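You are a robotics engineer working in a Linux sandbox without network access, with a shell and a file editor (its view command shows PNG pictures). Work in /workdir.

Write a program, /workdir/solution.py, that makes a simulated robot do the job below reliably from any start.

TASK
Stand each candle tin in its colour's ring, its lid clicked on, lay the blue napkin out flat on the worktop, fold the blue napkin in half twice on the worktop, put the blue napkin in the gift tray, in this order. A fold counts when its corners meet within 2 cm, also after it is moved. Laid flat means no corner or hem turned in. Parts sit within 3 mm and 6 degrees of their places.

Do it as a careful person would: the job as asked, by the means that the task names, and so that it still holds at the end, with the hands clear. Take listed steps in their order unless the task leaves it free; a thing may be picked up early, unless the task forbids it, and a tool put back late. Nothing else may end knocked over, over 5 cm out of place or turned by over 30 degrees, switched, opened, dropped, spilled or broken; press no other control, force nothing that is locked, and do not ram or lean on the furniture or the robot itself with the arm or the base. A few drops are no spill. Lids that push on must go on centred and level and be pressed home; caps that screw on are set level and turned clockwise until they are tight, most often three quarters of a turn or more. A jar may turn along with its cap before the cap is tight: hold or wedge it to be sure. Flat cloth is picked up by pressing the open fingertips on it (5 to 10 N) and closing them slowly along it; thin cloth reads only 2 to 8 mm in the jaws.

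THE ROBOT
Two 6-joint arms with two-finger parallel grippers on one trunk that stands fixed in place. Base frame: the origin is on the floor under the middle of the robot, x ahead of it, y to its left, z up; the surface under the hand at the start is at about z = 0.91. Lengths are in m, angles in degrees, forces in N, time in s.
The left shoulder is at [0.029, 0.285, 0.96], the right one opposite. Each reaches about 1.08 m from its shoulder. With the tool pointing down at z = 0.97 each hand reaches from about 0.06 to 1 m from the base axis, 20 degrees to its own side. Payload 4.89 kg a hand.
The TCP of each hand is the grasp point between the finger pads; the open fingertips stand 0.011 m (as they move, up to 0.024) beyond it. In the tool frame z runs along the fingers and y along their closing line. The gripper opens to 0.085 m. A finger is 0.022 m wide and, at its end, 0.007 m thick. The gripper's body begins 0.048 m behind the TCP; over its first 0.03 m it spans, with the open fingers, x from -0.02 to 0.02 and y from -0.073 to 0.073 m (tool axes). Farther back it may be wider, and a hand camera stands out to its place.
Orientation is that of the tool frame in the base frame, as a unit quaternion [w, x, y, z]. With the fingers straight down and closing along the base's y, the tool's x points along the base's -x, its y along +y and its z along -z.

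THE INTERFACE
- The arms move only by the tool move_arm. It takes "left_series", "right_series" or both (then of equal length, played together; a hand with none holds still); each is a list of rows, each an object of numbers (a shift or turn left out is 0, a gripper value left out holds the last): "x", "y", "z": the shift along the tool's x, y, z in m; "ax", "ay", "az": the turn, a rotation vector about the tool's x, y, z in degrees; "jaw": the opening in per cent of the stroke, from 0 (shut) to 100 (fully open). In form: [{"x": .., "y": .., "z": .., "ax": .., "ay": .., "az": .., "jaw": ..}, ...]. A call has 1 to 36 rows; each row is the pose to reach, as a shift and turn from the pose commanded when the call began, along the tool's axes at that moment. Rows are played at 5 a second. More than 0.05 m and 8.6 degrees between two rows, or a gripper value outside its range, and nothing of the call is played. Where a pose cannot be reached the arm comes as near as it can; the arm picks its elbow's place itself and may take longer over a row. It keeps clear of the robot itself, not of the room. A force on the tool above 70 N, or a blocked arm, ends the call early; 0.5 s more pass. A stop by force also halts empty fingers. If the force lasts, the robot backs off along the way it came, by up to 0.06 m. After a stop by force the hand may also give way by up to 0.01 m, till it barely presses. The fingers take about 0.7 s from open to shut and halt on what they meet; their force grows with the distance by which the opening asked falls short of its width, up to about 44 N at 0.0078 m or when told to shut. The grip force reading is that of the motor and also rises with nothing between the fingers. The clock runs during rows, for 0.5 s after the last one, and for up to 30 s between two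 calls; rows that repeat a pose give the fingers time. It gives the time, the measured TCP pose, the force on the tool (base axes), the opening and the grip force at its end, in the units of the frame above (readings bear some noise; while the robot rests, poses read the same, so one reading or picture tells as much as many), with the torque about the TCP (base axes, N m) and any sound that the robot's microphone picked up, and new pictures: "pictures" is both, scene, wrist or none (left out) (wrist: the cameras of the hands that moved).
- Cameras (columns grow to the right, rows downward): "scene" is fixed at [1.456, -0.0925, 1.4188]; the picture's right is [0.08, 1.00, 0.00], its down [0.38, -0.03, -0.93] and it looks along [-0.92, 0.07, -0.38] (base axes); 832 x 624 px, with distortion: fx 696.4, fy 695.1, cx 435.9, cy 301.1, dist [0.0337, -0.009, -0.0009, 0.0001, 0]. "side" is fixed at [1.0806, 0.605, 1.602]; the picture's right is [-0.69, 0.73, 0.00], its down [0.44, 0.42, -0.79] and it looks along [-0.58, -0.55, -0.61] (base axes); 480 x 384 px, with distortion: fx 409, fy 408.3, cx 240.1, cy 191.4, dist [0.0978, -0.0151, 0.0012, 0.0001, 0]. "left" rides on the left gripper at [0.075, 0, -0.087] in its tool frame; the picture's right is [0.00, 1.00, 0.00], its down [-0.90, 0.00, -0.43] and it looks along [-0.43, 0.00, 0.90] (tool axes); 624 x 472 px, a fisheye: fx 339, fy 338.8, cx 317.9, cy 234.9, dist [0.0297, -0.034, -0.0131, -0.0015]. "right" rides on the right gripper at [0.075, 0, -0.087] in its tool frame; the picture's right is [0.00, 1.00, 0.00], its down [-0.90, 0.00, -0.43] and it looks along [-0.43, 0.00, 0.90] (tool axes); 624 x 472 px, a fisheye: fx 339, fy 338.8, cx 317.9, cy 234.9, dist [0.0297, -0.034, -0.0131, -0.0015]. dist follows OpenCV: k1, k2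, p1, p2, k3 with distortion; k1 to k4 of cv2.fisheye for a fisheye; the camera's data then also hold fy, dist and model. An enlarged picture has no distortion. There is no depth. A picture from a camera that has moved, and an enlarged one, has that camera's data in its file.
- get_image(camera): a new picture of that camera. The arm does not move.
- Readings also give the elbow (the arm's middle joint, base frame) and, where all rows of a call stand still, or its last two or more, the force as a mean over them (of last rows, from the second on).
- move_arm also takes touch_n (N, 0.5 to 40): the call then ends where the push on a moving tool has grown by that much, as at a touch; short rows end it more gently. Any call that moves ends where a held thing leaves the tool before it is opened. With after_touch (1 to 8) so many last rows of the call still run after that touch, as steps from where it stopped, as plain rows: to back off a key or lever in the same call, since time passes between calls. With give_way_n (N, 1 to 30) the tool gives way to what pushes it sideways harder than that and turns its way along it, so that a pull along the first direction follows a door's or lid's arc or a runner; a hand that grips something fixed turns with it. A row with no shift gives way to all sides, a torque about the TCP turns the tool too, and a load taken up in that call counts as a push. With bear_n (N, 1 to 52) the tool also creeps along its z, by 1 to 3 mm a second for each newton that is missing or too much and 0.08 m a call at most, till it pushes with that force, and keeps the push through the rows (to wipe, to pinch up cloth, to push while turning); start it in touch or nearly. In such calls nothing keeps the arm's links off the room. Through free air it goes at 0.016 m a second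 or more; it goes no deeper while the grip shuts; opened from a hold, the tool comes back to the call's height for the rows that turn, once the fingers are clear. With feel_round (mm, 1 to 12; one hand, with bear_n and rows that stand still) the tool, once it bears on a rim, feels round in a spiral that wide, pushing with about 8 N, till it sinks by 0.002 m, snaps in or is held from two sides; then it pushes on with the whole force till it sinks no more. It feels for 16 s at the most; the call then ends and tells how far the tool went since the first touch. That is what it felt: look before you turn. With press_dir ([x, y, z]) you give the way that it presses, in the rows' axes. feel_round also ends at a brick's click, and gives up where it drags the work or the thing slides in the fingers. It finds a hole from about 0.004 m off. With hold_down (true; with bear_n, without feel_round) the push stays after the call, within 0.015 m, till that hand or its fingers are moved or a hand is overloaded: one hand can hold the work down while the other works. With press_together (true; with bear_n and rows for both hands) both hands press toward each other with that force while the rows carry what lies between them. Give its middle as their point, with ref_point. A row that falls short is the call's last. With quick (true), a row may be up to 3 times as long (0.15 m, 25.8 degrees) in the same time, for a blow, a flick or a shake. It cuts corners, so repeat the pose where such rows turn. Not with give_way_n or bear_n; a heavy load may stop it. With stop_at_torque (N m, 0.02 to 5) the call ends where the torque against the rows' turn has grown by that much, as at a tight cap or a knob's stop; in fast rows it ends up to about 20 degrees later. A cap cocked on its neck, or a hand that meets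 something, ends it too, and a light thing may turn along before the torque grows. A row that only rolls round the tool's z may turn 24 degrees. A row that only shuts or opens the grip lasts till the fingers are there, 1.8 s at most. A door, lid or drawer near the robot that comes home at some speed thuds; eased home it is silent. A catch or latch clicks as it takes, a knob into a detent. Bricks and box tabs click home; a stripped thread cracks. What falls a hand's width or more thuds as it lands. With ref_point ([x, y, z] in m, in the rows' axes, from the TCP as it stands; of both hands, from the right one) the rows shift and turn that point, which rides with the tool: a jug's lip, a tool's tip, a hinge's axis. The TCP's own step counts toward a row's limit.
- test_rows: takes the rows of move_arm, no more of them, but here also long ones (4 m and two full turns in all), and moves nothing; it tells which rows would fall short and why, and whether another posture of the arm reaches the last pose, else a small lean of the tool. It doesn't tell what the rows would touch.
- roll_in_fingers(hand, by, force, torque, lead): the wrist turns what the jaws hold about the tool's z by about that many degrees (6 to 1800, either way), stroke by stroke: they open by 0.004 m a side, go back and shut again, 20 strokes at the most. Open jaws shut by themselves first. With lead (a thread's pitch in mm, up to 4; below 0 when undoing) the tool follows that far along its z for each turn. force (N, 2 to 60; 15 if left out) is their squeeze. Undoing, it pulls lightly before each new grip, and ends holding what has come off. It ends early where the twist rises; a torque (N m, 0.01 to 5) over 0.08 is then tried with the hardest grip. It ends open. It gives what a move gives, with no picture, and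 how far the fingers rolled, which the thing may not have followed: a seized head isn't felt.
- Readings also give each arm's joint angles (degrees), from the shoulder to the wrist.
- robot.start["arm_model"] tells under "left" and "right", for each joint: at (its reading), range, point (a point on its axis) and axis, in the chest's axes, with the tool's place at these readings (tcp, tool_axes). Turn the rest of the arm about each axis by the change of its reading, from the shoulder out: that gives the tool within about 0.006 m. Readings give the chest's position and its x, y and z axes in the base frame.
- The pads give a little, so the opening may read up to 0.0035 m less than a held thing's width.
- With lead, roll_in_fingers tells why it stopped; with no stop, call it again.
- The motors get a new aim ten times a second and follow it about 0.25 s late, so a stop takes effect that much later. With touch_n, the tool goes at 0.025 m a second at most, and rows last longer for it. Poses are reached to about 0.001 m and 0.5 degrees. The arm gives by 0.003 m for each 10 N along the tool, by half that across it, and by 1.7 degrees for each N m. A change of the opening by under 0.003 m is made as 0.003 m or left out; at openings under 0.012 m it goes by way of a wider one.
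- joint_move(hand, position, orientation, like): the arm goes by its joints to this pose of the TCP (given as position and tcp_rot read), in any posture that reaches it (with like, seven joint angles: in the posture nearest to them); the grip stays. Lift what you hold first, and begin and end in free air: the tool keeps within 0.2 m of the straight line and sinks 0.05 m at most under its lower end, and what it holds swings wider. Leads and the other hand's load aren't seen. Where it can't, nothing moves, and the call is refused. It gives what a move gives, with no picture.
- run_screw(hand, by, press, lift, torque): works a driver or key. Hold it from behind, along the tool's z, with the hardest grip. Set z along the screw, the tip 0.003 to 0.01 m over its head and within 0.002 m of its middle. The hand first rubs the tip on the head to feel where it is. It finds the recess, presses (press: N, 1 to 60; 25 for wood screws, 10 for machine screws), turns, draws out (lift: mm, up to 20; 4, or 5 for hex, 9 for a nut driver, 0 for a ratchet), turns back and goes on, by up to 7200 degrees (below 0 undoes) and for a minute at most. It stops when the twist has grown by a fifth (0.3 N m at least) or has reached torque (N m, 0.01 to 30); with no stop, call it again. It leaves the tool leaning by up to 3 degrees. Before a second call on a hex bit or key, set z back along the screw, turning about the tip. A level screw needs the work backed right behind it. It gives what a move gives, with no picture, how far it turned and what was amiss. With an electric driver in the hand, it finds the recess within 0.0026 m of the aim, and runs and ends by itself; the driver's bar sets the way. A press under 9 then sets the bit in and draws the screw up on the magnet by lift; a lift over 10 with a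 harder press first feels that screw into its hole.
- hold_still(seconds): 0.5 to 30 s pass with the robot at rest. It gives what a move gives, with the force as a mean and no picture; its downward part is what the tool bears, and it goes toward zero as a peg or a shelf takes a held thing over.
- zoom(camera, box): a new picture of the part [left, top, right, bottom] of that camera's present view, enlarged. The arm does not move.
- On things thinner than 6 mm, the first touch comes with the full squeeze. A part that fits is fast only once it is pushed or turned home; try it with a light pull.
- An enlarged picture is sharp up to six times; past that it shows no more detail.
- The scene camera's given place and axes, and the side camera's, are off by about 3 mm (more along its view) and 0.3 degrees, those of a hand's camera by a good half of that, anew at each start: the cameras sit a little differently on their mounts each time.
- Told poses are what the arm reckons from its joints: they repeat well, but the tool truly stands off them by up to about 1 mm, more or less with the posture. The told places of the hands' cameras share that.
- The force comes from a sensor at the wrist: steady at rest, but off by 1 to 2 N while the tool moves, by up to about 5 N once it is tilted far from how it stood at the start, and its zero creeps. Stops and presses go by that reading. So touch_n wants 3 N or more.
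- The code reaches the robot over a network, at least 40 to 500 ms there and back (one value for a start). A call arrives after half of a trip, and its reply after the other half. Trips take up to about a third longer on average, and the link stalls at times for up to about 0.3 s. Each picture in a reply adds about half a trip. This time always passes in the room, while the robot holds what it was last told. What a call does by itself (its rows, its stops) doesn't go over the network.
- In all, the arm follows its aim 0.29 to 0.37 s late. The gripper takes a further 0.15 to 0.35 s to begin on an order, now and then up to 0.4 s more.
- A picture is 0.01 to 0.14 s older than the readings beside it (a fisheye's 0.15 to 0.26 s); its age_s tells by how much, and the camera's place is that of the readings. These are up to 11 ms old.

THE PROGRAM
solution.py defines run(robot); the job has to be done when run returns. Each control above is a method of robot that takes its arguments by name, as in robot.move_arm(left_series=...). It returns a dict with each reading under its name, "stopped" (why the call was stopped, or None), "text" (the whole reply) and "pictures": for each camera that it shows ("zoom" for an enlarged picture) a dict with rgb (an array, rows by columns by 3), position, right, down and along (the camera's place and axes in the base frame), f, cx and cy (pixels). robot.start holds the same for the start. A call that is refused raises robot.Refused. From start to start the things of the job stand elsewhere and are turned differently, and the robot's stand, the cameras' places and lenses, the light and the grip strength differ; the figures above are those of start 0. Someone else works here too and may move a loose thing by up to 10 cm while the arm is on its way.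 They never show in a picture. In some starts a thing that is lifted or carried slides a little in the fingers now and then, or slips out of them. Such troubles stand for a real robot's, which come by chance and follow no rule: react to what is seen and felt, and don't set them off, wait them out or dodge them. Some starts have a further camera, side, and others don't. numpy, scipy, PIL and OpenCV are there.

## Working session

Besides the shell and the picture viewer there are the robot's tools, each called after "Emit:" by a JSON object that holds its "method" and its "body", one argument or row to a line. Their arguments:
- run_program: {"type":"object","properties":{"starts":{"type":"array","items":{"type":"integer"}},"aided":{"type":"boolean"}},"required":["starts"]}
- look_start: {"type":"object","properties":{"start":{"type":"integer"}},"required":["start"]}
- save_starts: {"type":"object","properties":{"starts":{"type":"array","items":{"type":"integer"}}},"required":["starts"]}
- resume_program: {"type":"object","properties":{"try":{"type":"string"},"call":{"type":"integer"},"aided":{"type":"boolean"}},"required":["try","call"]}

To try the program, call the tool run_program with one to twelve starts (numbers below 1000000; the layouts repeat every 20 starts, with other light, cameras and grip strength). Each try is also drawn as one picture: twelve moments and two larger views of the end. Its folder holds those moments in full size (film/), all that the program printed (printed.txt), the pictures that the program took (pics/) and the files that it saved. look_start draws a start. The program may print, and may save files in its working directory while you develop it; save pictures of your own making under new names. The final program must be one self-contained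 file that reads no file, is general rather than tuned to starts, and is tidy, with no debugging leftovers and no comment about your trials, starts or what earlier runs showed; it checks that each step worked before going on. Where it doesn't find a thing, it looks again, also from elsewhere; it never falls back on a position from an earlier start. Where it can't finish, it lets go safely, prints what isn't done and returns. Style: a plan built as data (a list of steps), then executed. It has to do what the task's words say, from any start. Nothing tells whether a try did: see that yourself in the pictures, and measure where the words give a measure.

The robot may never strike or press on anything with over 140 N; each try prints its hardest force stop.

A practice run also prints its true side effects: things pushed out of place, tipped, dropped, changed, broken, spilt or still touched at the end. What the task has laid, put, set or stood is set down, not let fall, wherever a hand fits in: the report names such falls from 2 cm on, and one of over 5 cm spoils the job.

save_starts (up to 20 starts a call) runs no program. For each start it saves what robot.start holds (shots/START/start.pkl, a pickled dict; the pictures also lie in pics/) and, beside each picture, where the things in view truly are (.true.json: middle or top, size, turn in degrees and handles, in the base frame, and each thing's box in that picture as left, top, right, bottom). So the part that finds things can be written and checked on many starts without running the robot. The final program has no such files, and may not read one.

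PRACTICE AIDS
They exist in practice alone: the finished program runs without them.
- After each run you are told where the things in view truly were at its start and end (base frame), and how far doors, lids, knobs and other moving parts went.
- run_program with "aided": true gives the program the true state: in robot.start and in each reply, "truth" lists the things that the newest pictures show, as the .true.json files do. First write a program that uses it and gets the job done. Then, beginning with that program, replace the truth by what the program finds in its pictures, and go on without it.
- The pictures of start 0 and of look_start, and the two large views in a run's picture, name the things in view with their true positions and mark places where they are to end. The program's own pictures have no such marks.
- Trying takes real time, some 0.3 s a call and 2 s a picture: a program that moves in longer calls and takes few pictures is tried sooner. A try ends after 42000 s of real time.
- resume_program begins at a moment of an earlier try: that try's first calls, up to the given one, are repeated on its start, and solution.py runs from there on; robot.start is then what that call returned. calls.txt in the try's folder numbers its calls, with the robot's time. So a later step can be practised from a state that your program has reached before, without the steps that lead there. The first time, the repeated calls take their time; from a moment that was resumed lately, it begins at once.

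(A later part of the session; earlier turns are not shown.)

```bash
cd /workdir; cat src/a_head.py src/b_see.py src/c_find.py
```

```text
"""Pack the gift tray: tins into their rings, lids on, napkin flattened, folded twice and put in."""
import itertools
from collections import namedtuple

import cv2
import numpy as np
from scipy import ndimage, optimize
from scipy.spatial.transform import Rotation

TABLE = 0.91
HANDS = ('left', 'right')
SIDE = {'left': 1, 'right': -1}

# A round thing: its height, its outer radius, and its visible edges as (radius, depth under its top).
Shape = namedtuple('Shape', 'height radius edges')
TIN = Shape(0.034, 0.025, ((0.0241, 0.0), (0.0250, 0.0)))
LID = Shape(0.012, 0.028, ((0.0261, 0.0), (0.0275, 0.0013)))
RING = Shape(0.008, 0.030, ((0.0298, 0.0), (0.0272, 0.0), (0.0259, 0.008)))
COLOURS = {'teal': (-0.6, 0.0), 'orange': (0.2, -0.8), 'purple': (0.2, 0.6), 'pink': (0.2, 0.1)}  # as tints
NAPKIN = 0.29  # its side
STRIPE = 0.007  # width of its white stripes; one of them runs along an edge

# The gift tray, from the middle of its four rings.
SLOTS = np.array([[-0.048, -0.037], [-0.048, 0.037], [0.048, -0.037], [0.048, 0.037]])
NAPKIN_BED = np.array([0.0, -0.173])
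TRAY_HALF = 0.103
TRAY_FLOOR = TABLE + 0.005
RING_TOP = TRAY_FLOOR + RING.height
TIN_TOP = TRAY_FLOOR + TIN.height
LID_TOP = TIN_TOP + 0.002


class Trouble(Exception):
    """A step did not work out."""


class Rumpled(Trouble):
    """The napkin is out of shape and has to be laid flat again."""


def unit(v):
    v = np.asarray(v, float)
    return v / np.linalg.norm(v)


def apart(a, b):
    """Distance on the worktop."""
    return float(np.hypot(a[0] - b[0], a[1] - b[1]))


def at(xy, z):
    return np.array([xy[0], xy[1], z], float)


def heading(v):
    return float(np.degrees(np.arctan2(v[1], v[0])))


def turned(v, degrees):
    c, s = np.cos(np.radians(degrees)), np.sin(np.radians(degrees))
    return np.asarray(v, float) @ np.array([[c, s], [-s, c]])


# ---------------------------------------------------------------- pictures

def project(pic, points):
    """Pixel coordinates of base-frame points."""
    d = np.asarray(points, float) - pic['position']
    x, y, z = d @ pic['right'], d @ pic['down'], d @ pic['along']
    if pic.get('model') == 'fisheye':
        k, r = pic['dist'], np.maximum(np.hypot(x, y), 1e-9)
        t = np.minimum(np.arctan2(r, z), 1.25)
        scale = t * (1 + k[0] * t ** 2 + k[1] * t ** 4 + k[2] * t ** 6 + k[3] * t ** 8) / r
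    else:
        scale = 1 / np.maximum(z, 1e-6)
    return np.stack([pic['f'] * x * scale + pic['cx'], pic.get('fy', pic['f']) * y * scale + pic['cy']], -1)


def sample(pic, image, points):
    """Values of an image of this picture's size at a two-dimensional array of base-frame points."""
    uv = project(pic, points).astype(np.float32)
    return cv2.remap(image, uv[..., 0], uv[..., 1], cv2.INTER_LINEAR, borderMode=cv2.BORDER_REPLICATE)


class TopView:
    """A picture redrawn on a level plane; rows run along x and columns along y."""

    def __init__(self, pic, centre, half, z, step=0.001):
        self.step = step
        self.origin = np.asarray(centre[:2], float) - half
        n = np.round(2 * np.broadcast_to(half, 2) / step).astype(int) + 1
        self.xy = self.origin + step * np.stack(np.mgrid[:n[0], :n[1]], -1)
        points = np.dstack([self.xy, np.full(n, z)])
        self.rgb = sample(pic, pic['rgb'], points).astype(np.float32)
        uv = project(pic, points)
        size = np.array(pic['rgb'].shape[1::-1])
        self.seen = np.all((uv > 1) & (uv < size - 2), -1)

    def pixel(self, xy):
        return (np.asarray(xy, float) - self.origin) / self.step

    def value(self, image, xy):
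        return ndimage.map_coordinates(image, np.moveaxis(self.pixel(xy), -1, 0), order=1, mode='nearest')

    def roundness(self, radius):
        """For each pixel, how much of a circle of this radius about it lies along an edge (0 to 1)."""
        tone = cv2.GaussianBlur(np.log(self.rgb + 20), (0, 0), 0.001 / self.step)
        gx, gy = (g * (0.001 / self.step) for g in np.gradient(tone, axis=(0, 1)))
        xx, xy, yy = (gx * gx).sum(-1), (gx * gy).sum(-1), (gy * gy).sum(-1)
        weight = self.seen / (xx + yy + 0.025 ** 2)
        total = np.zeros(xx.shape, np.float32)
        angles = np.linspace(0, 2 * np.pi, 36, endpoint=False)
        for a in angles:
            along = ((xx - yy) * np.cos(2 * a) + 2 * xy * np.sin(2 * a)) * weight
            shift = np.float32([[1, 0, -radius * np.sin(a) / self.step], [0, 1, -radius * np.cos(a) / self.step]])
            total += cv2.warpAffine(along.astype(np.float32), shift, total.shape[::-1])
        return total / len(angles)

    def colours(self, xy, inner, outer):
        r = np.linalg.norm(self.xy - xy[:2], axis=-1)
        return self.rgb[(r >= inner) & (r <= outer)]


def fit_circle(pic, guess, shape, reach=0.007, depth=0.008, hinge=None):
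    """Fit a round thing near the guess. Gives the middle of its top (the height follows from its size),
    its tilt about the hinge axis in degrees, and how clearly it stands out (0 to 1)."""
    angles = np.linspace(0, 2 * np.pi, 72, endpoint=False)
    spokes = np.stack([np.cos(angles), np.sin(angles), 0 * angles], -1)
    rim = np.concatenate([spokes * r - [0, 0, drop] for r, drop in shape.edges])
    out = np.tile(spokes, (len(shape.edges), 1))
    ray = guess - pic['position']
    axes = np.array([[1, 0, 0], [0, 1, 0], ray / ray[2]])
    tone = np.log(pic['rgb'].astype(np.float32) + 20)

    def scorer(width):
        soft = cv2.GaussianBlur(tone, (0, 0), max(0.7 * width * pic['f'] / np.linalg.norm(ray), 0.5))

        def score(shifts, tilt=0.0):
            lean = Rotation.identity() if hinge is None else Rotation.from_rotvec(hinge * tilt, degrees=True)
            points = (guess + np.atleast_2d(shifts) @ axes)[:, None] + lean.apply(rim)
            jump = sample(pic, soft, points + out * width) - sample(pic, soft, points - out * width)
            jump = np.linalg.norm(jump, axis=-1)
            return (jump / (jump + 0.15)).mean(-1)
        return score

    def grid(side, high, step):
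        xy, z = np.arange(-side, side + 1e-9, step), np.arange(-high, high + 1e-9, 3 * step)
        return np.array(list(itertools.product(xy, xy, z)))

    coarse, fine = scorer(0.0007), scorer(0.00025)
    wide, close = grid(reach, depth, 0.0007), grid(0.001, 0.006, 0.00025)
    fits = []
    for tilt in (0,) if hinge is None else range(-12, 13, 3):
        shifts = wide[np.argmax(coarse(wide, tilt))] + close
        first = np.append(shifts[np.argmax(fine(shifts, tilt))] * 1000, tilt)
        simplex = first + np.vstack([np.zeros(4), np.diag([0.2, 0.2, 0.6, 1.0])])
        fits.append(optimize.minimize(lambda v: -fine(v[:3] / 1000, v[3])[0], first, method='Nelder-Mead',
                                      options=dict(initial_simplex=simplex, xatol=0.05, fatol=1e-4)))
    best = min(fits, key=lambda fit: fit.fun)
    shift, tilt = best.x[:3] / 1000, 0.0 if hinge is None else best.x[3]
    beside = np.median(fine(shift + 0.0035 * spokes[::6], tilt))
    return guess + shift @ axes, tilt, float(1 - beside / max(-best.fun, 1e-6))


# ---------------------------------------------------------------- finding things

def tint(pixels):
    """Log ratios red/green and blue/green: they do not depend on how bright the light is."""
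    r, g, b = np.median(pixels, 0) + 1
    return np.log([r / g, b / g])


def colour_of(shade):
    """Name of a tint; bare metal counts as pale."""
    red, blue = shade
    tests = {'teal': red < -0.12, 'purple': blue > 0.18, 'orange': blue < -0.5, 'pink': red + 0.6 * blue > 0.09}
    return next((colour for colour, fits in tests.items() if fits), 'pale')


def find_discs(pic, centre, half):
    """The tins and lids in view, each placed as it would be at the height of a tin and of a lid."""
    z = TABLE + (TIN.height + LID.height) / 2
    view = TopView(pic, centre, half, z)
    score = np.maximum(view.roundness(0.025), view.roundness(0.0265))
    grey = np.log(view.rgb.mean(-1) + 20)
    pattern = np.abs(cv2.GaussianBlur(grey, (0, 0), 1.5) - cv2.GaussianBlur(grey, (0, 0), 4))
    discs = []
    for i, j in sorted(np.argwhere((score > 0.5) & (score == ndimage.maximum_filter(score, 9))),
                       key=lambda ij: -score[tuple(ij)]):
        xy = view.xy[i, j]
        plain = np.median(pattern[np.linalg.norm(view.xy - xy, axis=-1) < 0.016]) < 0.02
        if plain and all(apart(xy, other.seen) > 0.04 for other in discs):
            discs.append(Disc(at(xy, z), pic['position'], tint(view.colours(xy, 0.005, 0.018))))
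    return discs


class Disc(namedtuple('Disc', 'seen eye shade')):
    """A round top along the line of sight from the eye through the point where it was seen."""

    def top(self, z):
        """Where it is if it is at this height."""
        ray = self.seen - self.eye
        return self.eye + ray * (z - self.eye[2]) / ray[2]


def disc_at(xy):
    return Disc(at(xy, TABLE), at(xy, TABLE + 1), None)


def find_slots(pic, centre, half, filled, turn):
    """Middle and turn of the pattern of four rings; filled tells which of them hold a tin."""
    views = [TopView(pic, centre, half, z) for z in (RING_TOP, TIN_TOP)]
    maps = [(views[0].roundness(0.030) + views[0].roundness(0.026)) / 2, views[1].roundness(0.026)]
    maps = [ndimage.maximum_filter(m, 3) for m in maps]
    xy, best = views[0].xy[::2, ::2], (0.0, None, None)
    for angle in turn + np.arange(-30, 31, 1.5):
        score = np.mean([views[0].value(maps[full], xy + slot) for full, slot in zip(filled, turned(SLOTS, angle))], 0)
        if score.max() > best[0]:
            best = (score.max(), xy.reshape(-1, 2)[score.argmax()], angle)
    return best[1:] if best[0] > 0.45 else None


def ring_colours(pic, places):
    """The colour of each ring, as the sharing out of the four colours that fits best."""
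    shades = np.array([tint(TopView(pic, xy, 0.04, RING_TOP, 0.0005).colours(xy, 0.027, 0.0293)) for xy in places])
    return max(itertools.permutations(COLOURS), key=lambda order: np.sum(shades * [COLOURS[c] for c in order]))


def find_edge(pic, beyond):
    """x of the worktop's front edge: the longest sharp line across, short of the given point."""
    view = TopView(pic, beyond - [0.05, 0], (0.07, 0.12), TABLE)
    tone = cv2.GaussianBlur(np.log(view.rgb + 20), (0, 0), 1)
    jump = np.median(np.linalg.norm(np.gradient(tone, axis=0), axis=-1) * view.seen, axis=1)
    lines = np.flatnonzero((jump > 0.5 * jump.max()) & (jump == ndimage.maximum_filter1d(jump, 7)))
    return view.xy[lines[-1], 0, 0]


def morphed(view, mask, operation, size):
    n = 2 * int(size / view.step / 2) + 1
    return cv2.morphologyEx(mask, operation, cv2.getStructuringElement(cv2.MORPH_ELLIPSE, (n, n)), borderValue=0)


def blue(view):
    """Mask of the napkin's blue in a top view, with the white stripes between filled in."""
    r, g, b = np.moveaxis(cv2.GaussianBlur(view.rgb, (0, 0), 0.001 / view.step), -1, 0)
    mask = (((b - r) / (b + r + 10) > 0.06) & (b > 1.02 * g) & (g > r) & view.seen).astype(np.uint8)
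    patches, _ = ndimage.label(morphed(view, mask, cv2.MORPH_OPEN, 0.003))
    speck = np.bincount(patches.ravel())[patches] * view.step ** 2 < 0.008 ** 2
    return morphed(view, ((patches > 0) & ~speck).astype(np.uint8), cv2.MORPH_CLOSE, 0.015)


def outline(view, mask):
    """Anticlockwise outline of the largest patch of the mask, or None if it is too small for the napkin."""
    contours, _ = cv2.findContours(mask, cv2.RETR_EXTERNAL, cv2.CHAIN_APPROX_NONE)
    largest = max(contours, key=cv2.contourArea, default=None)
    if largest is None or cv2.contourArea(largest) * view.step ** 2 < 0.006:
        return None
    points = view.xy[largest[:, 0, 1], largest[:, 0, 0]]
    return points if cv2.contourArea(points.astype(np.float32), True) > 0 else points[::-1]


def stripe_field(view, mask):
    """For each pixel the way that the stripes run nearby, as a complex number with twice their angle."""
    tone = cv2.GaussianBlur(np.log((view.rgb[..., 0] + 10) / (view.rgb[..., 2] + 10)), (0, 0), 0.001 / view.step)
    gx, gy = np.gradient(tone)
    inside = cv2.distanceTransform(mask, cv2.DIST_L2, 3) * view.step > 0.004
    across = (gx + 1j * gy) ** 2 * inside
    sigma = 0.008 / view.step
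    return -ndimage.gaussian_filter(across, sigma) / (ndimage.gaussian_filter(np.abs(across), sigma) + 1e-12)


# A corner of the napkin, with the ways along its hem and into the cloth.
Corner = namedtuple('Corner', 'xy along inward')


def find_hem(view, mask, facing):
    """The two ends of the longest stretch of the outline that the stripes run into.
    Of two such stretches, the one facing the given way is preferred."""
    points = outline(view, morphed(view, mask, cv2.MORPH_CLOSE, 0.06))
    arc = np.append(0, np.cumsum(np.linalg.norm(np.diff(points, axis=0), axis=1)))
    steps = np.arange(0, arc[-1], 0.002)
    line = np.interp(steps, arc, points @ [1, 1j])
    n, field = len(line), stripe_field(view, mask)

    def chord(back, on):
        way = np.roll(line, -on) - np.roll(line, back)
        return way / np.abs(way)

    def plane(z):
        return np.stack([z.real, z.imag], -1)

    inward = 1j * chord(3, 3)
    stripes = view.value(field, plane(line + 0.008 * inward))
    crossing = np.append(0, np.cumsum(np.tile((stripes * inward.conj() ** 2).real, 3))) * 0.002
    bend = np.minimum(np.angle(chord(0, 15) / chord(15, 0)), 1.7)
    first, length = np.mgrid[n:2 * n, 35:min(150, int(0.42 * n))]
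    last = first + length
    beside = crossing[first] - crossing[first - 15] + crossing[last + 15] - crossing[last]
    score = crossing[last] - crossing[first] - beside + 0.03 * (bend[first % n] + bend[last % n]) + 0.0007 * length
    score += 0.25 * (1j * (line[first % n] - line[last % n]) * complex(*facing).conjugate()).real
    corners = []
    for i, way in ((first.flat[score.argmax()] % n, 1), (last.flat[score.argmax()] % n, -1)):
        ahead, behind = chord(0, 12)[i], -chord(12, 0)[i]
        middle = ahead * np.exp(0.5j * (np.angle(behind / ahead) % (2 * np.pi)))
        near = line[np.arange(i - 6, i + 7) % n]
        tip = near[np.argmin((near / middle).real)]
        corners.append(Corner(*map(plane, (tip, middle * 1j ** (-way / 2), middle * 1j ** (way / 2)))))
    return corners


def sharp_corner(points, before, corner, after):
    """Where the two edges of the outline that run up to a corner would meet."""
    normals, offsets = [], []
    for neighbour in (before, after):
        way = unit(neighbour - corner + 1e-9)
        run, aside = (points - corner) @ way, (points - corner) @ turned(way, 90)
        edge = points[(run > 0.025) & (run < 0.08) & (np.abs(aside) < 0.025)]
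        if len(edge) < 10:
            return corner
        normals.append(np.linalg.svd(edge - edge.mean(0))[2][1])
        offsets.append(normals[-1] @ edge.mean(0))
    meeting = np.linalg.lstsq(normals, offsets, rcond=None)[0]
    return meeting if apart(meeting, corner) < 0.035 else corner


class Cloth:
    """The napkin as seen from above. Its corners are in the order near left, near right, far right, far left."""

    def __init__(self, view, mask, points):
        self.view, self.mask, self.points = view, mask, points
        box = cv2.boxPoints(cv2.minAreaRect(points.astype(np.float32) * 1000)) / 1000
        self.centre = box.mean(0).astype(float)
        self.turn = (heading(box[1] - box[0]) + 45) % 90 - 45
        signs = np.array([[-1, 1], [-1, -1], [1, -1], [1, 1]])
        rough = points[np.argmax(turned(points, -self.turn) @ signs.T, axis=0)]
        self.corners = np.array([sharp_corner(points, rough[k - 1], rough[k], rough[k - 3]) for k in range(4)])
        self.sides = np.linalg.norm(np.roll(self.corners, -1, axis=0) - self.corners, axis=1)
        self.area = cv2.contourArea(points.astype(np.float32))
        self.heart = view.xy.reshape(-1, 2)[cv2.distanceTransform(mask, cv2.DIST_L2, 3).argmax()]  # well within it
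        self.blunt = np.array([apart(self.nearest(corner), corner) for corner in self.corners])
        quad = self.corners.astype(np.float32)
        self.bulge = max(abs(cv2.pointPolygonTest(quad, tuple(map(float, p)), True)) for p in points[::3])

    def nearest(self, xy):
        """The point of the outline next to xy."""
        return self.points[np.argmin(np.linalg.norm(self.points - xy, axis=1))]

    def middle_of(self, side):
        """The middle of the side that runs from this corner to the next."""
        return self.nearest((self.corners[side] + self.corners[side - 3]) / 2)

    def whiteness(self, side):
        """How much less yellow a narrow band just outside this side is than the worktop farther out."""
        a, b = self.corners[side], self.corners[side - 3]
        out = turned(unit(b - a), -90)
        reach, along = (self.points - a) @ out, (self.points - a) @ unit(b - a) / apart(a, b)
        edge = self.points[(np.abs(reach) < 0.02) & (np.abs(along - 0.5) < 0.4)]
        tone = np.log((self.view.rgb[..., 2] + 10) / (self.view.rgb[..., 0] + 10))
        near, far = (np.median(self.view.value(tone, edge[:, None] + np.linspace(*band, 3)[:, None] * out))
                     for band in ((0.0045, 0.0065), (0.011, 0.015)))
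        return near - far


def find_end(pic, guess):
    """The left corner and the turn of the end of the doubled napkin that lies near the guess, or None."""
    view = TopView(pic, guess + [0.01, 0], (0.04, 0.13), TABLE + 0.002)
    mask = blue(view)
    if mask.sum() * view.step ** 2 < 0.003:
        return None
    turn = np.degrees(np.angle(-np.sum(stripe_field(view, mask) * mask))) / 2
    points = turned(view.xy[mask > 0], -turn)
    corner = np.percentile(points[:, 0], 1), np.percentile(points[:, 1], 99.5)
    return turned(corner, turn), turn
```

```bash
cd /workdir; cat src/d_arms.py src/e_bench.py src/f_tins.py
```

```text
# ---------------------------------------------------------------- arms and cameras

DOWN = Rotation.from_quat([0, 1, 0, 0])
STROKE = 0.085
STRAIGHT = 0.81  # the most that upper arm and forearm may span


def pose(xyz, yaw=0.0, lean=(0.0, 0.0)):
    """A tool pose: the TCP, the turn about the upright, and the lean about base x and y, in degrees."""
    return np.array([*xyz, yaw, *lean], float)


def attitude(p):
    return Rotation.from_rotvec([p[4], p[5], 0], degrees=True) * Rotation.from_euler('z', p[3], degrees=True) * DOWN


def posed(xyz, rotation, near):
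    """The pose with this attitude, its turn about the upright taken next to near."""
    turn = rotation * DOWN.inv()
    yaw = np.degrees(2 * np.arctan2(*turn.as_quat()[2:]))
    lean = (turn * Rotation.from_euler('z', -yaw, degrees=True)).as_rotvec(degrees=True)
    return pose(xyz, (yaw - near + 180) % 360 - 180 + near, lean[:2])


def shifted(p, x=0.0, y=0.0, z=0.0):
    return p + [x, y, z, 0, 0, 0]


def raised(p, z):
    return shifted(p, z=z - p[2])


def fingertips(width):
    """How far the fingertips stand beyond the TCP at this opening."""
    return 0.011 + 0.057 * (np.sqrt(1 - (width / 0.114 - 0.087) ** 2) - 0.755)


def shoulder(hand):
    return np.array([0.06, 0.42 * SIDE[hand]])


def span(hand, p):
    """Distance from the shoulder joint to the wrist joint at this pose."""
    along = attitude(p).apply([0, 0, 1.0])
    wrist = p[:3] - 0.242 * along - at(shoulder(hand), 0.96)
    swing = np.arctan2(wrist[1], wrist[0]) + SIDE[hand] * np.arcsin(0.134 / np.hypot(wrist[0], wrist[1]))
    ahead, across = np.array([[np.cos(swing), np.sin(swing), 0], [-np.sin(swing), np.cos(swing), 0]])
    wrist = wrist - 0.1 * unit(np.cross(along, across))
    return np.hypot(wrist @ ahead, wrist[2])


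def reaches(hand, *poses, spare=0.0):
    return all(span(hand, p) < STRAIGHT - spare for p in poses)


def by_tips(tips, width, yaw, lean=(0.0, 0.0), splay=0.0):
    """The pose that has the point midway between the fingertips at tips.
    Splay tilts the hand toward its camera and leaves the pads in their planes."""
    p = posed(tips, attitude(pose(tips, yaw, lean)) * Rotation.from_euler('y', -splay, degrees=True), yaw)
    return shifted(p, *-attitude(p).apply([0, 0, fingertips(width)]))


def within_reach(hand, p):
    """The pose, leaning away from the shoulder as far as it has to for the arm to get there."""
    outward = unit(p[:2] - shoulder(hand))
    leaning = (p + [0, 0, 0, 0, outward[1] * lean, -outward[0] * lean] for lean in range(0, 46, 3))
    return next((q for q in leaning if reaches(hand, q)), p)


class Arms:
    """Moves the arms through poses in the base frame and keeps track of the poses last commanded."""

    def __init__(self, robot):
        self.robot = robot
        self.state = dict(robot.start)
        self.clicks = 0  # how many have been heard
        self.aim = {hand: pose((0, 0, 0)) for hand in HANDS}
        self.aim = {hand: self.measured(hand) for hand in HANDS}

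    def measured(self, hand):
        w, x, y, z = self.state[hand + '_tcp_rot']
        return posed(self.state[hand + '_position'], Rotation.from_quat([x, y, z, w]), self.aim[hand][3])

    def width(self, hand):
        return self.state[hand + '_width']

    def force(self, hand):
        return np.array(self.state[hand + '_contact_force'], float)

    def _play(self, paths, options):
        """One call of move_arm; paths gives each hand's (pose, opening) for every row."""
        series = {}
        for hand, path in paths.items():
            back = attitude(self.aim[hand]).inv()
            series[hand + '_series'] = rows = []
            for p, width in path:
                values = [*back.apply(p[:3] - self.aim[hand][:3]), *(back * attitude(p)).as_rotvec(degrees=True)]
                rows.append(dict(zip(('x', 'y', 'z', 'ax', 'ay', 'az'), map(float, values))))
                if width is not None:
                    rows[-1]['jaw'] = float(np.clip(100 * width / STROKE, 0, 100))
        reply = self.robot.move_arm(**series, **options)
        self.state.update(reply)
        self.clicks += any('heard' in line and ('snap' in line or 'click' in line) for line in reply['text'].split('\n'))
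        for hand, path in paths.items():
            now, meant = self.measured(hand), path[-1][0]
            if 'feel_round' not in options:
                turn, give = attitude(now), [0.00015, 0.00015, 0.00045 if 'bear_n' in options else 0.0003]
                now[:3] -= turn.apply(turn.inv().apply(self.force(hand)) * give)
            if reply['stopped'] or 'bear_n' in options or np.linalg.norm((now - meant)[:3]) > 0.004:
                self.aim[hand] = now
            elif not np.allclose(meant, self.aim[hand]):
                self.aim[hand] = (now + meant) / 2
        return reply

    def short(self, goals):
        return any(np.linalg.norm((self.aim[hand] - goal)[:3]) > 0.01 for hand, goal in goals.items())

    def play(self, paths, **options):
        """Plays the rows in as few calls as may be, and gives the last reply."""
        count, first = max(map(len, paths.values())), 0
        paths = {hand: path + path[-1:] * (count - len(path)) for hand, path in paths.items()}
        while True:
            last = min(first + 36, count)
            while any(np.abs(p - self.aim[hand])[3:].sum() > 170 for hand in paths for p, _ in paths[hand][first:last]):
                last -= 1
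            reply = self._play({hand: path[first:last] for hand, path in paths.items()}, options)
            if reply['stopped'] or last == count or self.short({h: path[last - 1][0] for h, path in paths.items()}):
                return reply
            first = last

    def move(self, goals, step=0.045, width=None, rest=0, **options):
        """Takes each hand of goals through its pose or list of poses, in step with the other."""
        goals = {hand: np.atleast_2d(way) for hand, way in goals.items()}
        now = {hand: self.aim[hand] for hand in goals}
        paths = {hand: [] for hand in goals}
        for leg in range(max(map(len, goals.values()))):
            moves = {hand: way[min(leg, len(way) - 1)] - now[hand] for hand, way in goals.items()}
            rows = int(max(max(np.linalg.norm(m[:3]) / step, (abs(m[3]) + np.hypot(*m[4:])) / 8)
                           for m in moves.values())) + 1
            for hand, m in moves.items():
                paths[hand] += [(now[hand] + m * (row + 1) / rows, width) for row in range(rows)]
                now[hand] = now[hand] + m
        return self.play({hand: path + path[-1:] * rest for hand, path in paths.items()}, **options)

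    def go(self, goals, **options):
        """A move that nothing should stop."""
        reply = self.move(goals, **options)
        if reply['stopped']:
            raise Trouble(reply['stopped'].split(';')[0])
        if self.short({hand: np.atleast_2d(way)[-1] for hand, way in goals.items()}):
            raise Trouble('the arm did not get there')
        return reply

    def grip(self, hands, width, rows=3):
        return self.play({hand: [(self.aim[hand], width)] * rows for hand in hands})

    def bear(self, hand, force, rows=4, **options):
        return self.play({hand: [(self.aim[hand], None)] * rows}, bear_n=force, **options)


class Eyes:
    """The hand cameras. Their pictures are given with the camera's place as calibrated."""

    def __init__(self, robot, arms):
        self.robot, self.arms = robot, arms
        self.error = {hand: np.zeros(3) for hand in HANDS}
        self.mount, self.sight, self.lens = {}, {}, {}
        for hand in HANDS:
            pic, p = self._as_arrays(robot.start['pictures'][hand]), arms.measured(hand)
            back = attitude(p).inv()
            self.mount[hand] = back.apply(pic['position'] - p[:3])
            self.sight[hand] = back.apply(unit(pic['along'] - 0.28 * pic['down']))  # middle of the view above the fingers
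            self.lens[hand] = dict(pic, **{axis: back.apply(pic[axis]) for axis in ('right', 'down', 'along')})

    @staticmethod
    def _as_arrays(pic):
        return dict(pic, **{key: np.array(pic[key], float) for key in ('position', 'right', 'down', 'along')})

    def _corrected(self, hand, pic):
        pic = self._as_arrays(pic)
        pic['position'] += attitude(self.arms.measured(hand)).apply(self.error[hand])
        return pic

    def picture(self, hand):
        return self._corrected(hand, self.robot.get_image(camera=hand)['pictures'][hand])

    def close_up(self, hand, point, half=0.045):
        """An enlarged picture of what lies within half of the point."""
        p, lens = self.arms.measured(hand), self.lens[hand]
        local = attitude(p).inv().apply(point - p[:3])
        size = np.array(lens['rgb'].shape[1::-1])
        r = min(half * lens['f'] / np.linalg.norm(local - self.mount[hand]), size[1] / 2 - 1)
        middle = np.clip(project(dict(lens, position=self.mount[hand]), local), r, size - r)
        box = [int(v) for v in (*(middle - r), *(middle + r))]
        return self._corrected(hand, self.robot.zoom(camera=hand, box=box)['pictures']['zoom'])

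    def over(self, hand, xy, z, yaw):
        """The pose at TCP height z that has the camera straight over xy."""
        return pose(at(xy - attitude(pose((0, 0, 0), yaw)).apply(self.mount[hand])[:2], z), yaw)

    def viewpoint(self, hand, xy, height):
        """A pose within reach from which the camera, this high over the worktop, has xy in the middle of its view."""
        outward = unit(xy - shoulder(hand))
        for lean in range(0, 50, 5):
            p = pose((0, 0, 0), 0, (outward[1] * lean, -outward[0] * lean))
            ray = attitude(p).apply(self.sight[hand])
            p[:3] = at(xy, TABLE) + ray * height / ray[2] - attitude(p).apply(self.mount[hand])
            if reaches(hand, p, spare=0.01):
                break
        return p


# ---------------------------------------------------------------- the bench

SAFE = 1.03  # TCP height at which empty fingers pass over everything in the work area


class Bench:
    """The robot, and what is known about the things on the worktop."""

    def __init__(self, robot):
        self.arms = Arms(robot)
        self.eyes = Eyes(robot, self.arms)
        self.tray, self.tray_turn = None, 0.0
        self.middle = None  # of the free part of the worktop, across
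        self.edge = None  # x of the worktop's front edge
        self.ring_colours = ()
        self.filled = [False] * len(SLOTS)
        self.discs = []
        self.strayed = False  # whether one was lost on its way to the tray
        self.unseated = None  # one that was left over its place without being found to sit there
        self.napkin = np.zeros((0, 2))
        self.cloth = None
        self.white_far = True  # whether the white edge is at the far end of the doubled napkin
        self.misses = 0  # pinches in a row that did not take the hem
        self.hem_faces = (0, 0)  # the way that the napkin's loose hem was left, if known

    def slots(self):
        return self.tray + turned(SLOTS, self.tray_turn)

    def travel(self, hand, goal, **options):
        """Takes an empty hand to the goal over the top of things, the other hand out of its way."""
        other = HANDS[hand == 'left']
        ways = {hand: goal}
        if SIDE[other] * (self.arms.aim[other][1] - goal[1]) < 0.4:
            y = SIDE[other] * max(SIDE[other] * goal[1] + 0.42, 0.35)
            ways[other] = pose((0.5, np.clip(y, -0.7, 0.7), 1.15))
        rising = {h: within_reach(h, raised(self.arms.aim[h], SAFE)) for h in ways if self.arms.aim[h][2] < SAFE - 0.025}
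        if rising:
            self.arms.go(rising)
        self.arms.go(ways, rest=1, **options)

    def look_down(self, hand, xy, height):
        self.travel(hand, self.eyes.viewpoint(hand, xy, height), width=STROKE)
        return self.eyes.picture(hand)

    def survey_tray(self):
        """Finds the tray's rings, looking from further places if need be."""
        first = np.array([0.6, 0.45]) if self.tray is None else self.tray
        for offset in ((0, 0), (0, -0.2), (0.12, 0.15), (-0.12, 0)):
            pic = self.look_down('left', first + offset, 0.42)
            found = find_slots(pic, first + offset, 0.26, self.filled, self.tray_turn)
            if found:
                self.tray, self.tray_turn = found
                return pic
        raise Trouble('the gift tray is not to be seen')

    def is_loose(self, disc):
        """Whether the disc lies in the work area, and is neither an empty ring nor something put in its place."""
        x, y = disc.seen[:2] - [self.edge, self.tray[1]]
        in_place = any(apart(disc.top(TIN_TOP if full else RING_TOP), slot) < (0.012 if full else 0.008)
                       for slot, full in zip(self.slots(), self.filled))
        return -1.17 < y < 0.1 and 0 < x < (0.42 if y < -0.32 else 0.25) and not in_place

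    def survey_discs(self, wanted):
        """Finds the loose tins and lids, from one place after another till wanted(discs) picks one."""
        x, y = self.edge + 0.17, self.middle
        places = [('right', (x, y - 0.3)), ('left', (x, y + 0.25)), ('right', (x + 0.08, y - 0.1)),
                  ('right', (x, y - 0.5)), ('left', self.tray)]
        if self.strayed:
            places.insert(0, places.pop(1))
        self.discs, self.strayed = [], False
        for hand, xy in places:
            pic = self.look_down(hand, xy, 0.43)
            for disc in filter(self.is_loose, find_discs(pic, xy, (0.25, 0.36))):
                if all(apart(disc.seen, other.seen) > 0.035 for other in self.discs):
                    self.discs.append(disc)
            view = TopView(pic, (x, y), 0.3, TABLE + 0.015, 0.002)
            cloth = outline(view, blue(view))
            if cloth is not None and abs(cloth[:, 1].mean() - xy[1]) < 0.4:
                self.napkin = cloth[::3]
            disc = wanted(self.discs)
            if disc:
                return disc
        raise Trouble('it is not to be seen')

    def room(self, points):
        """Free distance on the worktop round each point, up to the nearest tin, lid, napkin or tray."""
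        points = np.atleast_2d(points)[:, :2]
        local = np.abs(turned(points - self.tray, -self.tray_turn) - [0, -0.097])
        gaps = [np.linalg.norm(np.maximum(local - [TRAY_HALF, 0.176], 0), axis=1)]
        gaps += [np.linalg.norm(points - disc.seen[:2], axis=1) - LID.radius for disc in self.discs]
        if len(self.napkin):
            hull = cv2.convexHull(self.napkin.astype(np.float32))
            gaps.append([-cv2.pointPolygonTest(hull, tuple(map(float, p)), True) for p in points])
        return np.min(gaps, axis=0)

    def measure(self, hand, guess, shape, **options):
        """Top of the round thing near the guess, or None if there is none."""
        top, _, clarity = fit_circle(self.eyes.close_up(hand, guess), guess, shape, **options)
        return top if clarity > 0.4 else None

    def calibrate(self, hand, top, shape, yaws):
        """Finds the error in the camera's stated place from two opposite views of one round thing."""
        seen, turns = [], []
        for yaw in yaws:
            self.travel(hand, self.eyes.over(hand, top[:2], SAFE, yaw))
            seen.append(self.measure(hand, top, shape, reach=0.014, depth=0.012))
            turns.append(attitude(self.arms.measured(hand)).as_matrix()[:2, :2])
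            if seen[-1] is None:
                raise Trouble('the thing to calibrate on has gone')
        error = np.append(np.linalg.solve(turns[0] - turns[1], (seen[1] - seen[0])[:2]), np.mean(seen, 0)[2] - top[2])
        if np.linalg.norm(error) > 0.012:
            raise Trouble('the two views disagree')
        self.eyes.error[hand] += error


def get_bearings(bench):
    """Finds the tray, the colours of its rings and the worktop's edge, and calibrates the left camera."""
    bench.survey_tray()
    bench.calibrate('left', at(bench.slots()[0], RING_TOP), RING, (-90, 90))
    pic = bench.look_down('left', bench.tray, 0.24)
    found = find_slots(pic, bench.tray, 0.09, bench.filled, bench.tray_turn)
    if not found:
        raise Trouble('the gift tray has moved')
    bench.tray, bench.tray_turn = found
    tops = [fit_circle(pic, at(xy, RING_TOP), RING, depth=0.002)[0] for xy in bench.slots()]
    bench.ring_colours = ring_colours(pic, [top[:2] for top in tops])
    bench.middle = bench.tray[1] - 0.47
    beyond = np.array([bench.tray[0] - TRAY_HALF, bench.middle + 0.05])
    bench.edge = find_edge(bench.look_down('left', beyond + [0.06, 0], 0.4), beyond)


def calibrate_right(bench):
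    def turns(disc):
        return [bench.eyes.over('right', disc.seen[:2], SAFE, yaw) for yaw in (-90, 90)]

    def tin_within_reach(discs):
        return min((d for d in discs if colour_of(d.shade) != 'pale'), default=None,
                   key=lambda d: max(span('right', p) for p in turns(d)))

    bench.calibrate('right', bench.survey_discs(tin_within_reach).top(TABLE + TIN.height), TIN, (-90, 90))



# ---------------------------------------------------------------- tins and lids

GRIP_DEPTH = {TIN: 0.018, LID: 0.010}  # how far the fingertips reach down the side

# A round thing in a hand: how far its underside hangs under the TCP, and the hand's splay.
Hold = namedtuple('Hold', 'hand shape hang splay')


def grip_attitude(bench, hand, xy, splays=range(0, 21, 4)):
    """The turn of the hand that leaves the fingers most room beside a thing at xy, and the splay it needs to get there."""
    usual, yaws = (90, range(-40, 131, 10)) if hand == 'left' else (0, range(-90, 91, 10))
    yaws = [yaw for yaw in yaws if abs(yaw - heading(xy[:2] - shoulder(hand))) < 170]  # the wrist turns no farther
    corners = np.array([[x, y] for x in (-0.011, 0.011) for y in (-0.046, 0.046)])
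    room = {yaw: min(bench.room(xy[:2] + turned(corners, yaw)).min(), 0.012) for yaw in yaws}
    merit = {(yaw, splay): room[yaw] - splay / 5e3 - abs(yaw - usual) / 1e5 for yaw in yaws for splay in splays
             if reaches(hand, by_tips(at(xy, SAFE - 0.018), 0.066, yaw, splay=splay))}
    if not merit:
        raise Trouble('it is out of reach')
    return max(merit, key=merit.get)


def holds(arms, hand, shape):
    return abs(arms.width(hand) - 2 * shape.radius + 0.001) < 0.0028


def locate(bench, hand, disc, shape):
    """The top of the round thing under the hand. It may stand on the worktop or, a little aslant, on something else."""
    best, clearest = None, 0.3
    for rise in (0, 0.02, 0.04):
        guess = disc.top(TABLE + shape.height + rise)
        top, _, clarity = fit_circle(bench.eyes.close_up(hand, guess), guess, shape, reach=0.012, depth=0.014)
        if clarity > clearest and top[2] > TABLE + shape.height - 0.005:
            best, clearest = top, clarity
        if clearest > 0.44:
            break
    if best is None:
        raise Trouble('it is not where it was seen')
    return best


def pick(bench, hand, disc, shape):
    """Grips the round thing from above."""
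    arms, opening = bench.arms, 2 * shape.radius + 0.016
    guess = disc.top(TABLE + shape.height)
    yaw, splay = grip_attitude(bench, hand, guess)
    hover = by_tips(at(guess, SAFE - 0.018), opening, yaw, splay=splay)
    bench.travel(hand, hover, width=opening)
    top = locate(bench, hand, disc, shape)
    tips = at(top, top[2] - GRIP_DEPTH[shape] + 0.011 * np.sin(np.radians(splay)))
    goal = by_tips(tips, 2 * shape.radius, yaw, splay=splay)
    arms.go({hand: [raised(goal, SAFE - 0.015), raised(goal, max(top[2], TABLE + TIN.height) + 0.024)]})
    arms.move({hand: goal}, step=0.01, touch_n=5)
    if arms.measured(hand)[2] > goal[2] + 0.004:
        raise Trouble('the fingers met something on the way down')
    arms.grip([hand], 2 * shape.radius - 0.01, rows=4)
    if not holds(arms, hand, shape):
        raise Trouble('the fingers did not close on it')
    return Hold(hand, shape, arms.measured(hand)[2] - top[2] + shape.height, splay)


def carry(bench, hold, goal):
    """Takes the held thing to the goal, as low as is safe."""
    arms = bench.arms
    start = arms.aim[hold.hand]
    line = np.linspace(start[:2], goal[:2], 30)
    over_napkin = any(np.linalg.norm(line - p, axis=1).min() < 0.06 for p in bench.napkin)
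    z = max(TABLE + (0.075 if over_napkin else 0.055) + hold.hang, goal[2])
    arms.go({hold.hand: [raised(start, z), raised(goal, z), goal]}, rest=1)
    if not holds(arms, hold.hand, hold.shape):
        raise Trouble('it slipped out of the fingers')


def let_go(arms, hold):
    arms.grip([hold.hand], 2 * hold.shape.radius + 0.012)
    arms.go({hold.hand: raised(arms.aim[hold.hand], SAFE)})


def set_down(bench, hold, xy):
    yaw, splay = grip_attitude(bench, hold.hand, xy, [hold.splay])
    goal = raised(by_tips(at(xy, TABLE), 2 * hold.shape.radius, yaw, splay=splay), TABLE + hold.hang)
    carry(bench, hold, shifted(goal, z=0.02))
    bench.arms.move({hold.hand: shifted(goal, z=-0.008)}, step=0.005, touch_n=3)
    let_go(bench.arms, hold)


def meeting_place(bench):
    """A free spot on the worktop that both hands reach, as far toward the tray as may be."""
    spots = np.array([(x, y) for x in np.arange(bench.edge + 0.06, bench.edge + 0.36, 0.015)
                      for y in np.arange(bench.middle - 0.3, bench.middle + 0.25, 0.015)
                      if (y > bench.middle - 0.17 or x < bench.edge + 0.2)
                      and all(reaches(hand, pose((x, y, SAFE)), spare=0.02) for hand in HANDS)])
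    return spots[np.argmax(np.minimum(bench.room(spots), 0.065) + 0.02 * spots[:, 1] - 0.01 * spots[:, 0])]


def fetch(bench, shape, wanted):
    """Gets the loose thing that wanted(discs) picks into the left hand, by way of the right hand if need be."""
    disc, bench.unseated = bench.unseated or wanted(bench.discs) or bench.survey_discs(wanted), None
    bench.discs = [other for other in bench.discs if other is not disc]
    if not reaches('left', pose(at(disc.seen, SAFE)), spare=0.015):
        hold, xy = pick(bench, 'right', disc, shape), meeting_place(bench)
        set_down(bench, hold, xy)
        disc = disc_at(xy)
    bench.strayed = disc.seen[1] > bench.middle
    hold = pick(bench, 'left', disc, shape)
    bench.strayed = True
    return hold


def seat(bench, hold, slot, host, host_top, seated_top):
    """Lowers the thing in the left hand into or onto its host in the tray, till its top is at seated_top."""
    arms, shape, yaw = bench.arms, hold.shape, 90 + bench.tray_turn
    view = bench.eyes.over('left', bench.slots()[slot], LID_TOP + 0.014 + hold.hang, yaw)
    carry(bench, hold, view)
    for _ in range(3):
        target = bench.measure('left', at(bench.slots()[slot], host_top), host, reach=0.012, depth=0.004)
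        if target is None:
            break
        bench.tray = bench.tray + (target[:2] - bench.slots()[slot])
        now = arms.measured('left')
        hinge = attitude(now).apply([0, 1, 0])
        guess = now[:3] + [0, 0, shape.height - hold.hang]
        top, tilt, clarity = fit_circle(bench.eyes.close_up('left', guess), guess, shape, depth=0.012, hinge=hinge)
        if clarity < 0.38:
            break
        goal = pose((0, 0, 0), yaw, -tilt * hinge[:2])
        goal[:3] = at(target, seated_top) - (attitude(goal) * attitude(now).inv()).apply(top - now[:3])
        above = shifted(goal, z=host_top + shape.height - seated_top + 0.004)
        bench.unseated = disc_at(target)
        arms.go({'left': [raised(above, view[2]), above]}, step=0.03, rest=1)
        miss = above - arms.measured('left')
        end = shifted(arms.aim['left'] + miss, z=goal[2] - above[2] - 0.004)
        arms.move({'left': [arms.aim['left'] + miss, end]}, step=0.003, touch_n=4)
        LOG('touch', np.round(miss[:3], 4), round(tilt, 1), np.round(arms.measured('left') - goal, 4))
        if arms.measured('left')[2] > goal[2] + 0.005:
            arms.bear('left', 8, feel_round=3)
            LOG('felt', np.round(arms.measured('left') - goal, 4))
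        if arms.measured('left')[2] < goal[2] + 0.005:
            return
        arms.go({'left': [raised(arms.aim['left'], view[2]), view]}, rest=1)
    bench.unseated = None
    set_down(bench, hold, meeting_place(bench))
    bench.survey_tray()
    raise Trouble('it did not go into its place')


def check_seated(bench, slot, shape, z):
    """Looks down on the slot, where the thing's top should be at height z; gives that top."""
    xy = bench.slots()[slot]
    bench.travel('left', bench.eyes.over('left', xy, SAFE, 90 + bench.tray_turn))
    top = bench.measure('left', at(xy, z), shape, depth=0.014)
    LOG('seated', None if top is None else np.round(top - at(xy, z), 4))
    if top is None or abs(top[2] - z) > 0.006 or apart(top, xy) > 0.005:
        raise Trouble('it does not sit in its place')
    return top


def stand_tin(bench, colour):
    def wanted(discs):
        all_seen = len(discs) + sum(bench.filled) >= 2 * len(SLOTS)  # then it is among them, however pale it looks
        alike = [disc for disc in discs if colour_of(disc.shade) in (colour, all_seen and 'pale')]
        return max(alike, key=lambda disc: disc.shade @ COLOURS[colour], default=None)

    slot = bench.ring_colours.index(colour)
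    hold = fetch(bench, TIN, wanted)
    seat(bench, hold, slot, RING, RING_TOP, TIN_TOP)
    let_go(bench.arms, hold)
    check_seated(bench, slot, TIN, TIN_TOP)
    bench.filled[slot], bench.strayed, bench.unseated = True, False, None


def close_tin(bench, colour):
    """Sets a lid on the tin and presses it, first in the grip and then with the fingertips, till it is heard to click."""
    arms, slot = bench.arms, bench.ring_colours.index(colour)
    hold = fetch(bench, LID, lambda discs: max(discs, key=lambda d: d.seen[1], default=None))
    clicks = arms.clicks
    seat(bench, hold, slot, TIN, TIN_TOP, LID_TOP)
    arms.bear('left', 15)
    let_go(arms, hold)
    top = check_seated(bench, slot, LID, LID_TOP)
    press = pose(at(top, LID_TOP + fingertips(0) + 0.006), 90 + bench.tray_turn)
    arms.go({'left': [raised(press, SAFE - 0.02), press]}, width=0.0, rest=1)
    for force in (10, 25, 40, 52):
        if force < 30 or arms.clicks == clicks:
            arms.bear('left', force)
            LOG('press', force, np.round(arms.measured('left')[2] - fingertips(0), 4), arms.clicks - clicks)
    arms.go({'left': raised(arms.aim['left'], SAFE)}, width=0.06)
    if arms.clicks == clicks:
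        raise Trouble('it did not click')
    bench.strayed, bench.unseated = False, None
```

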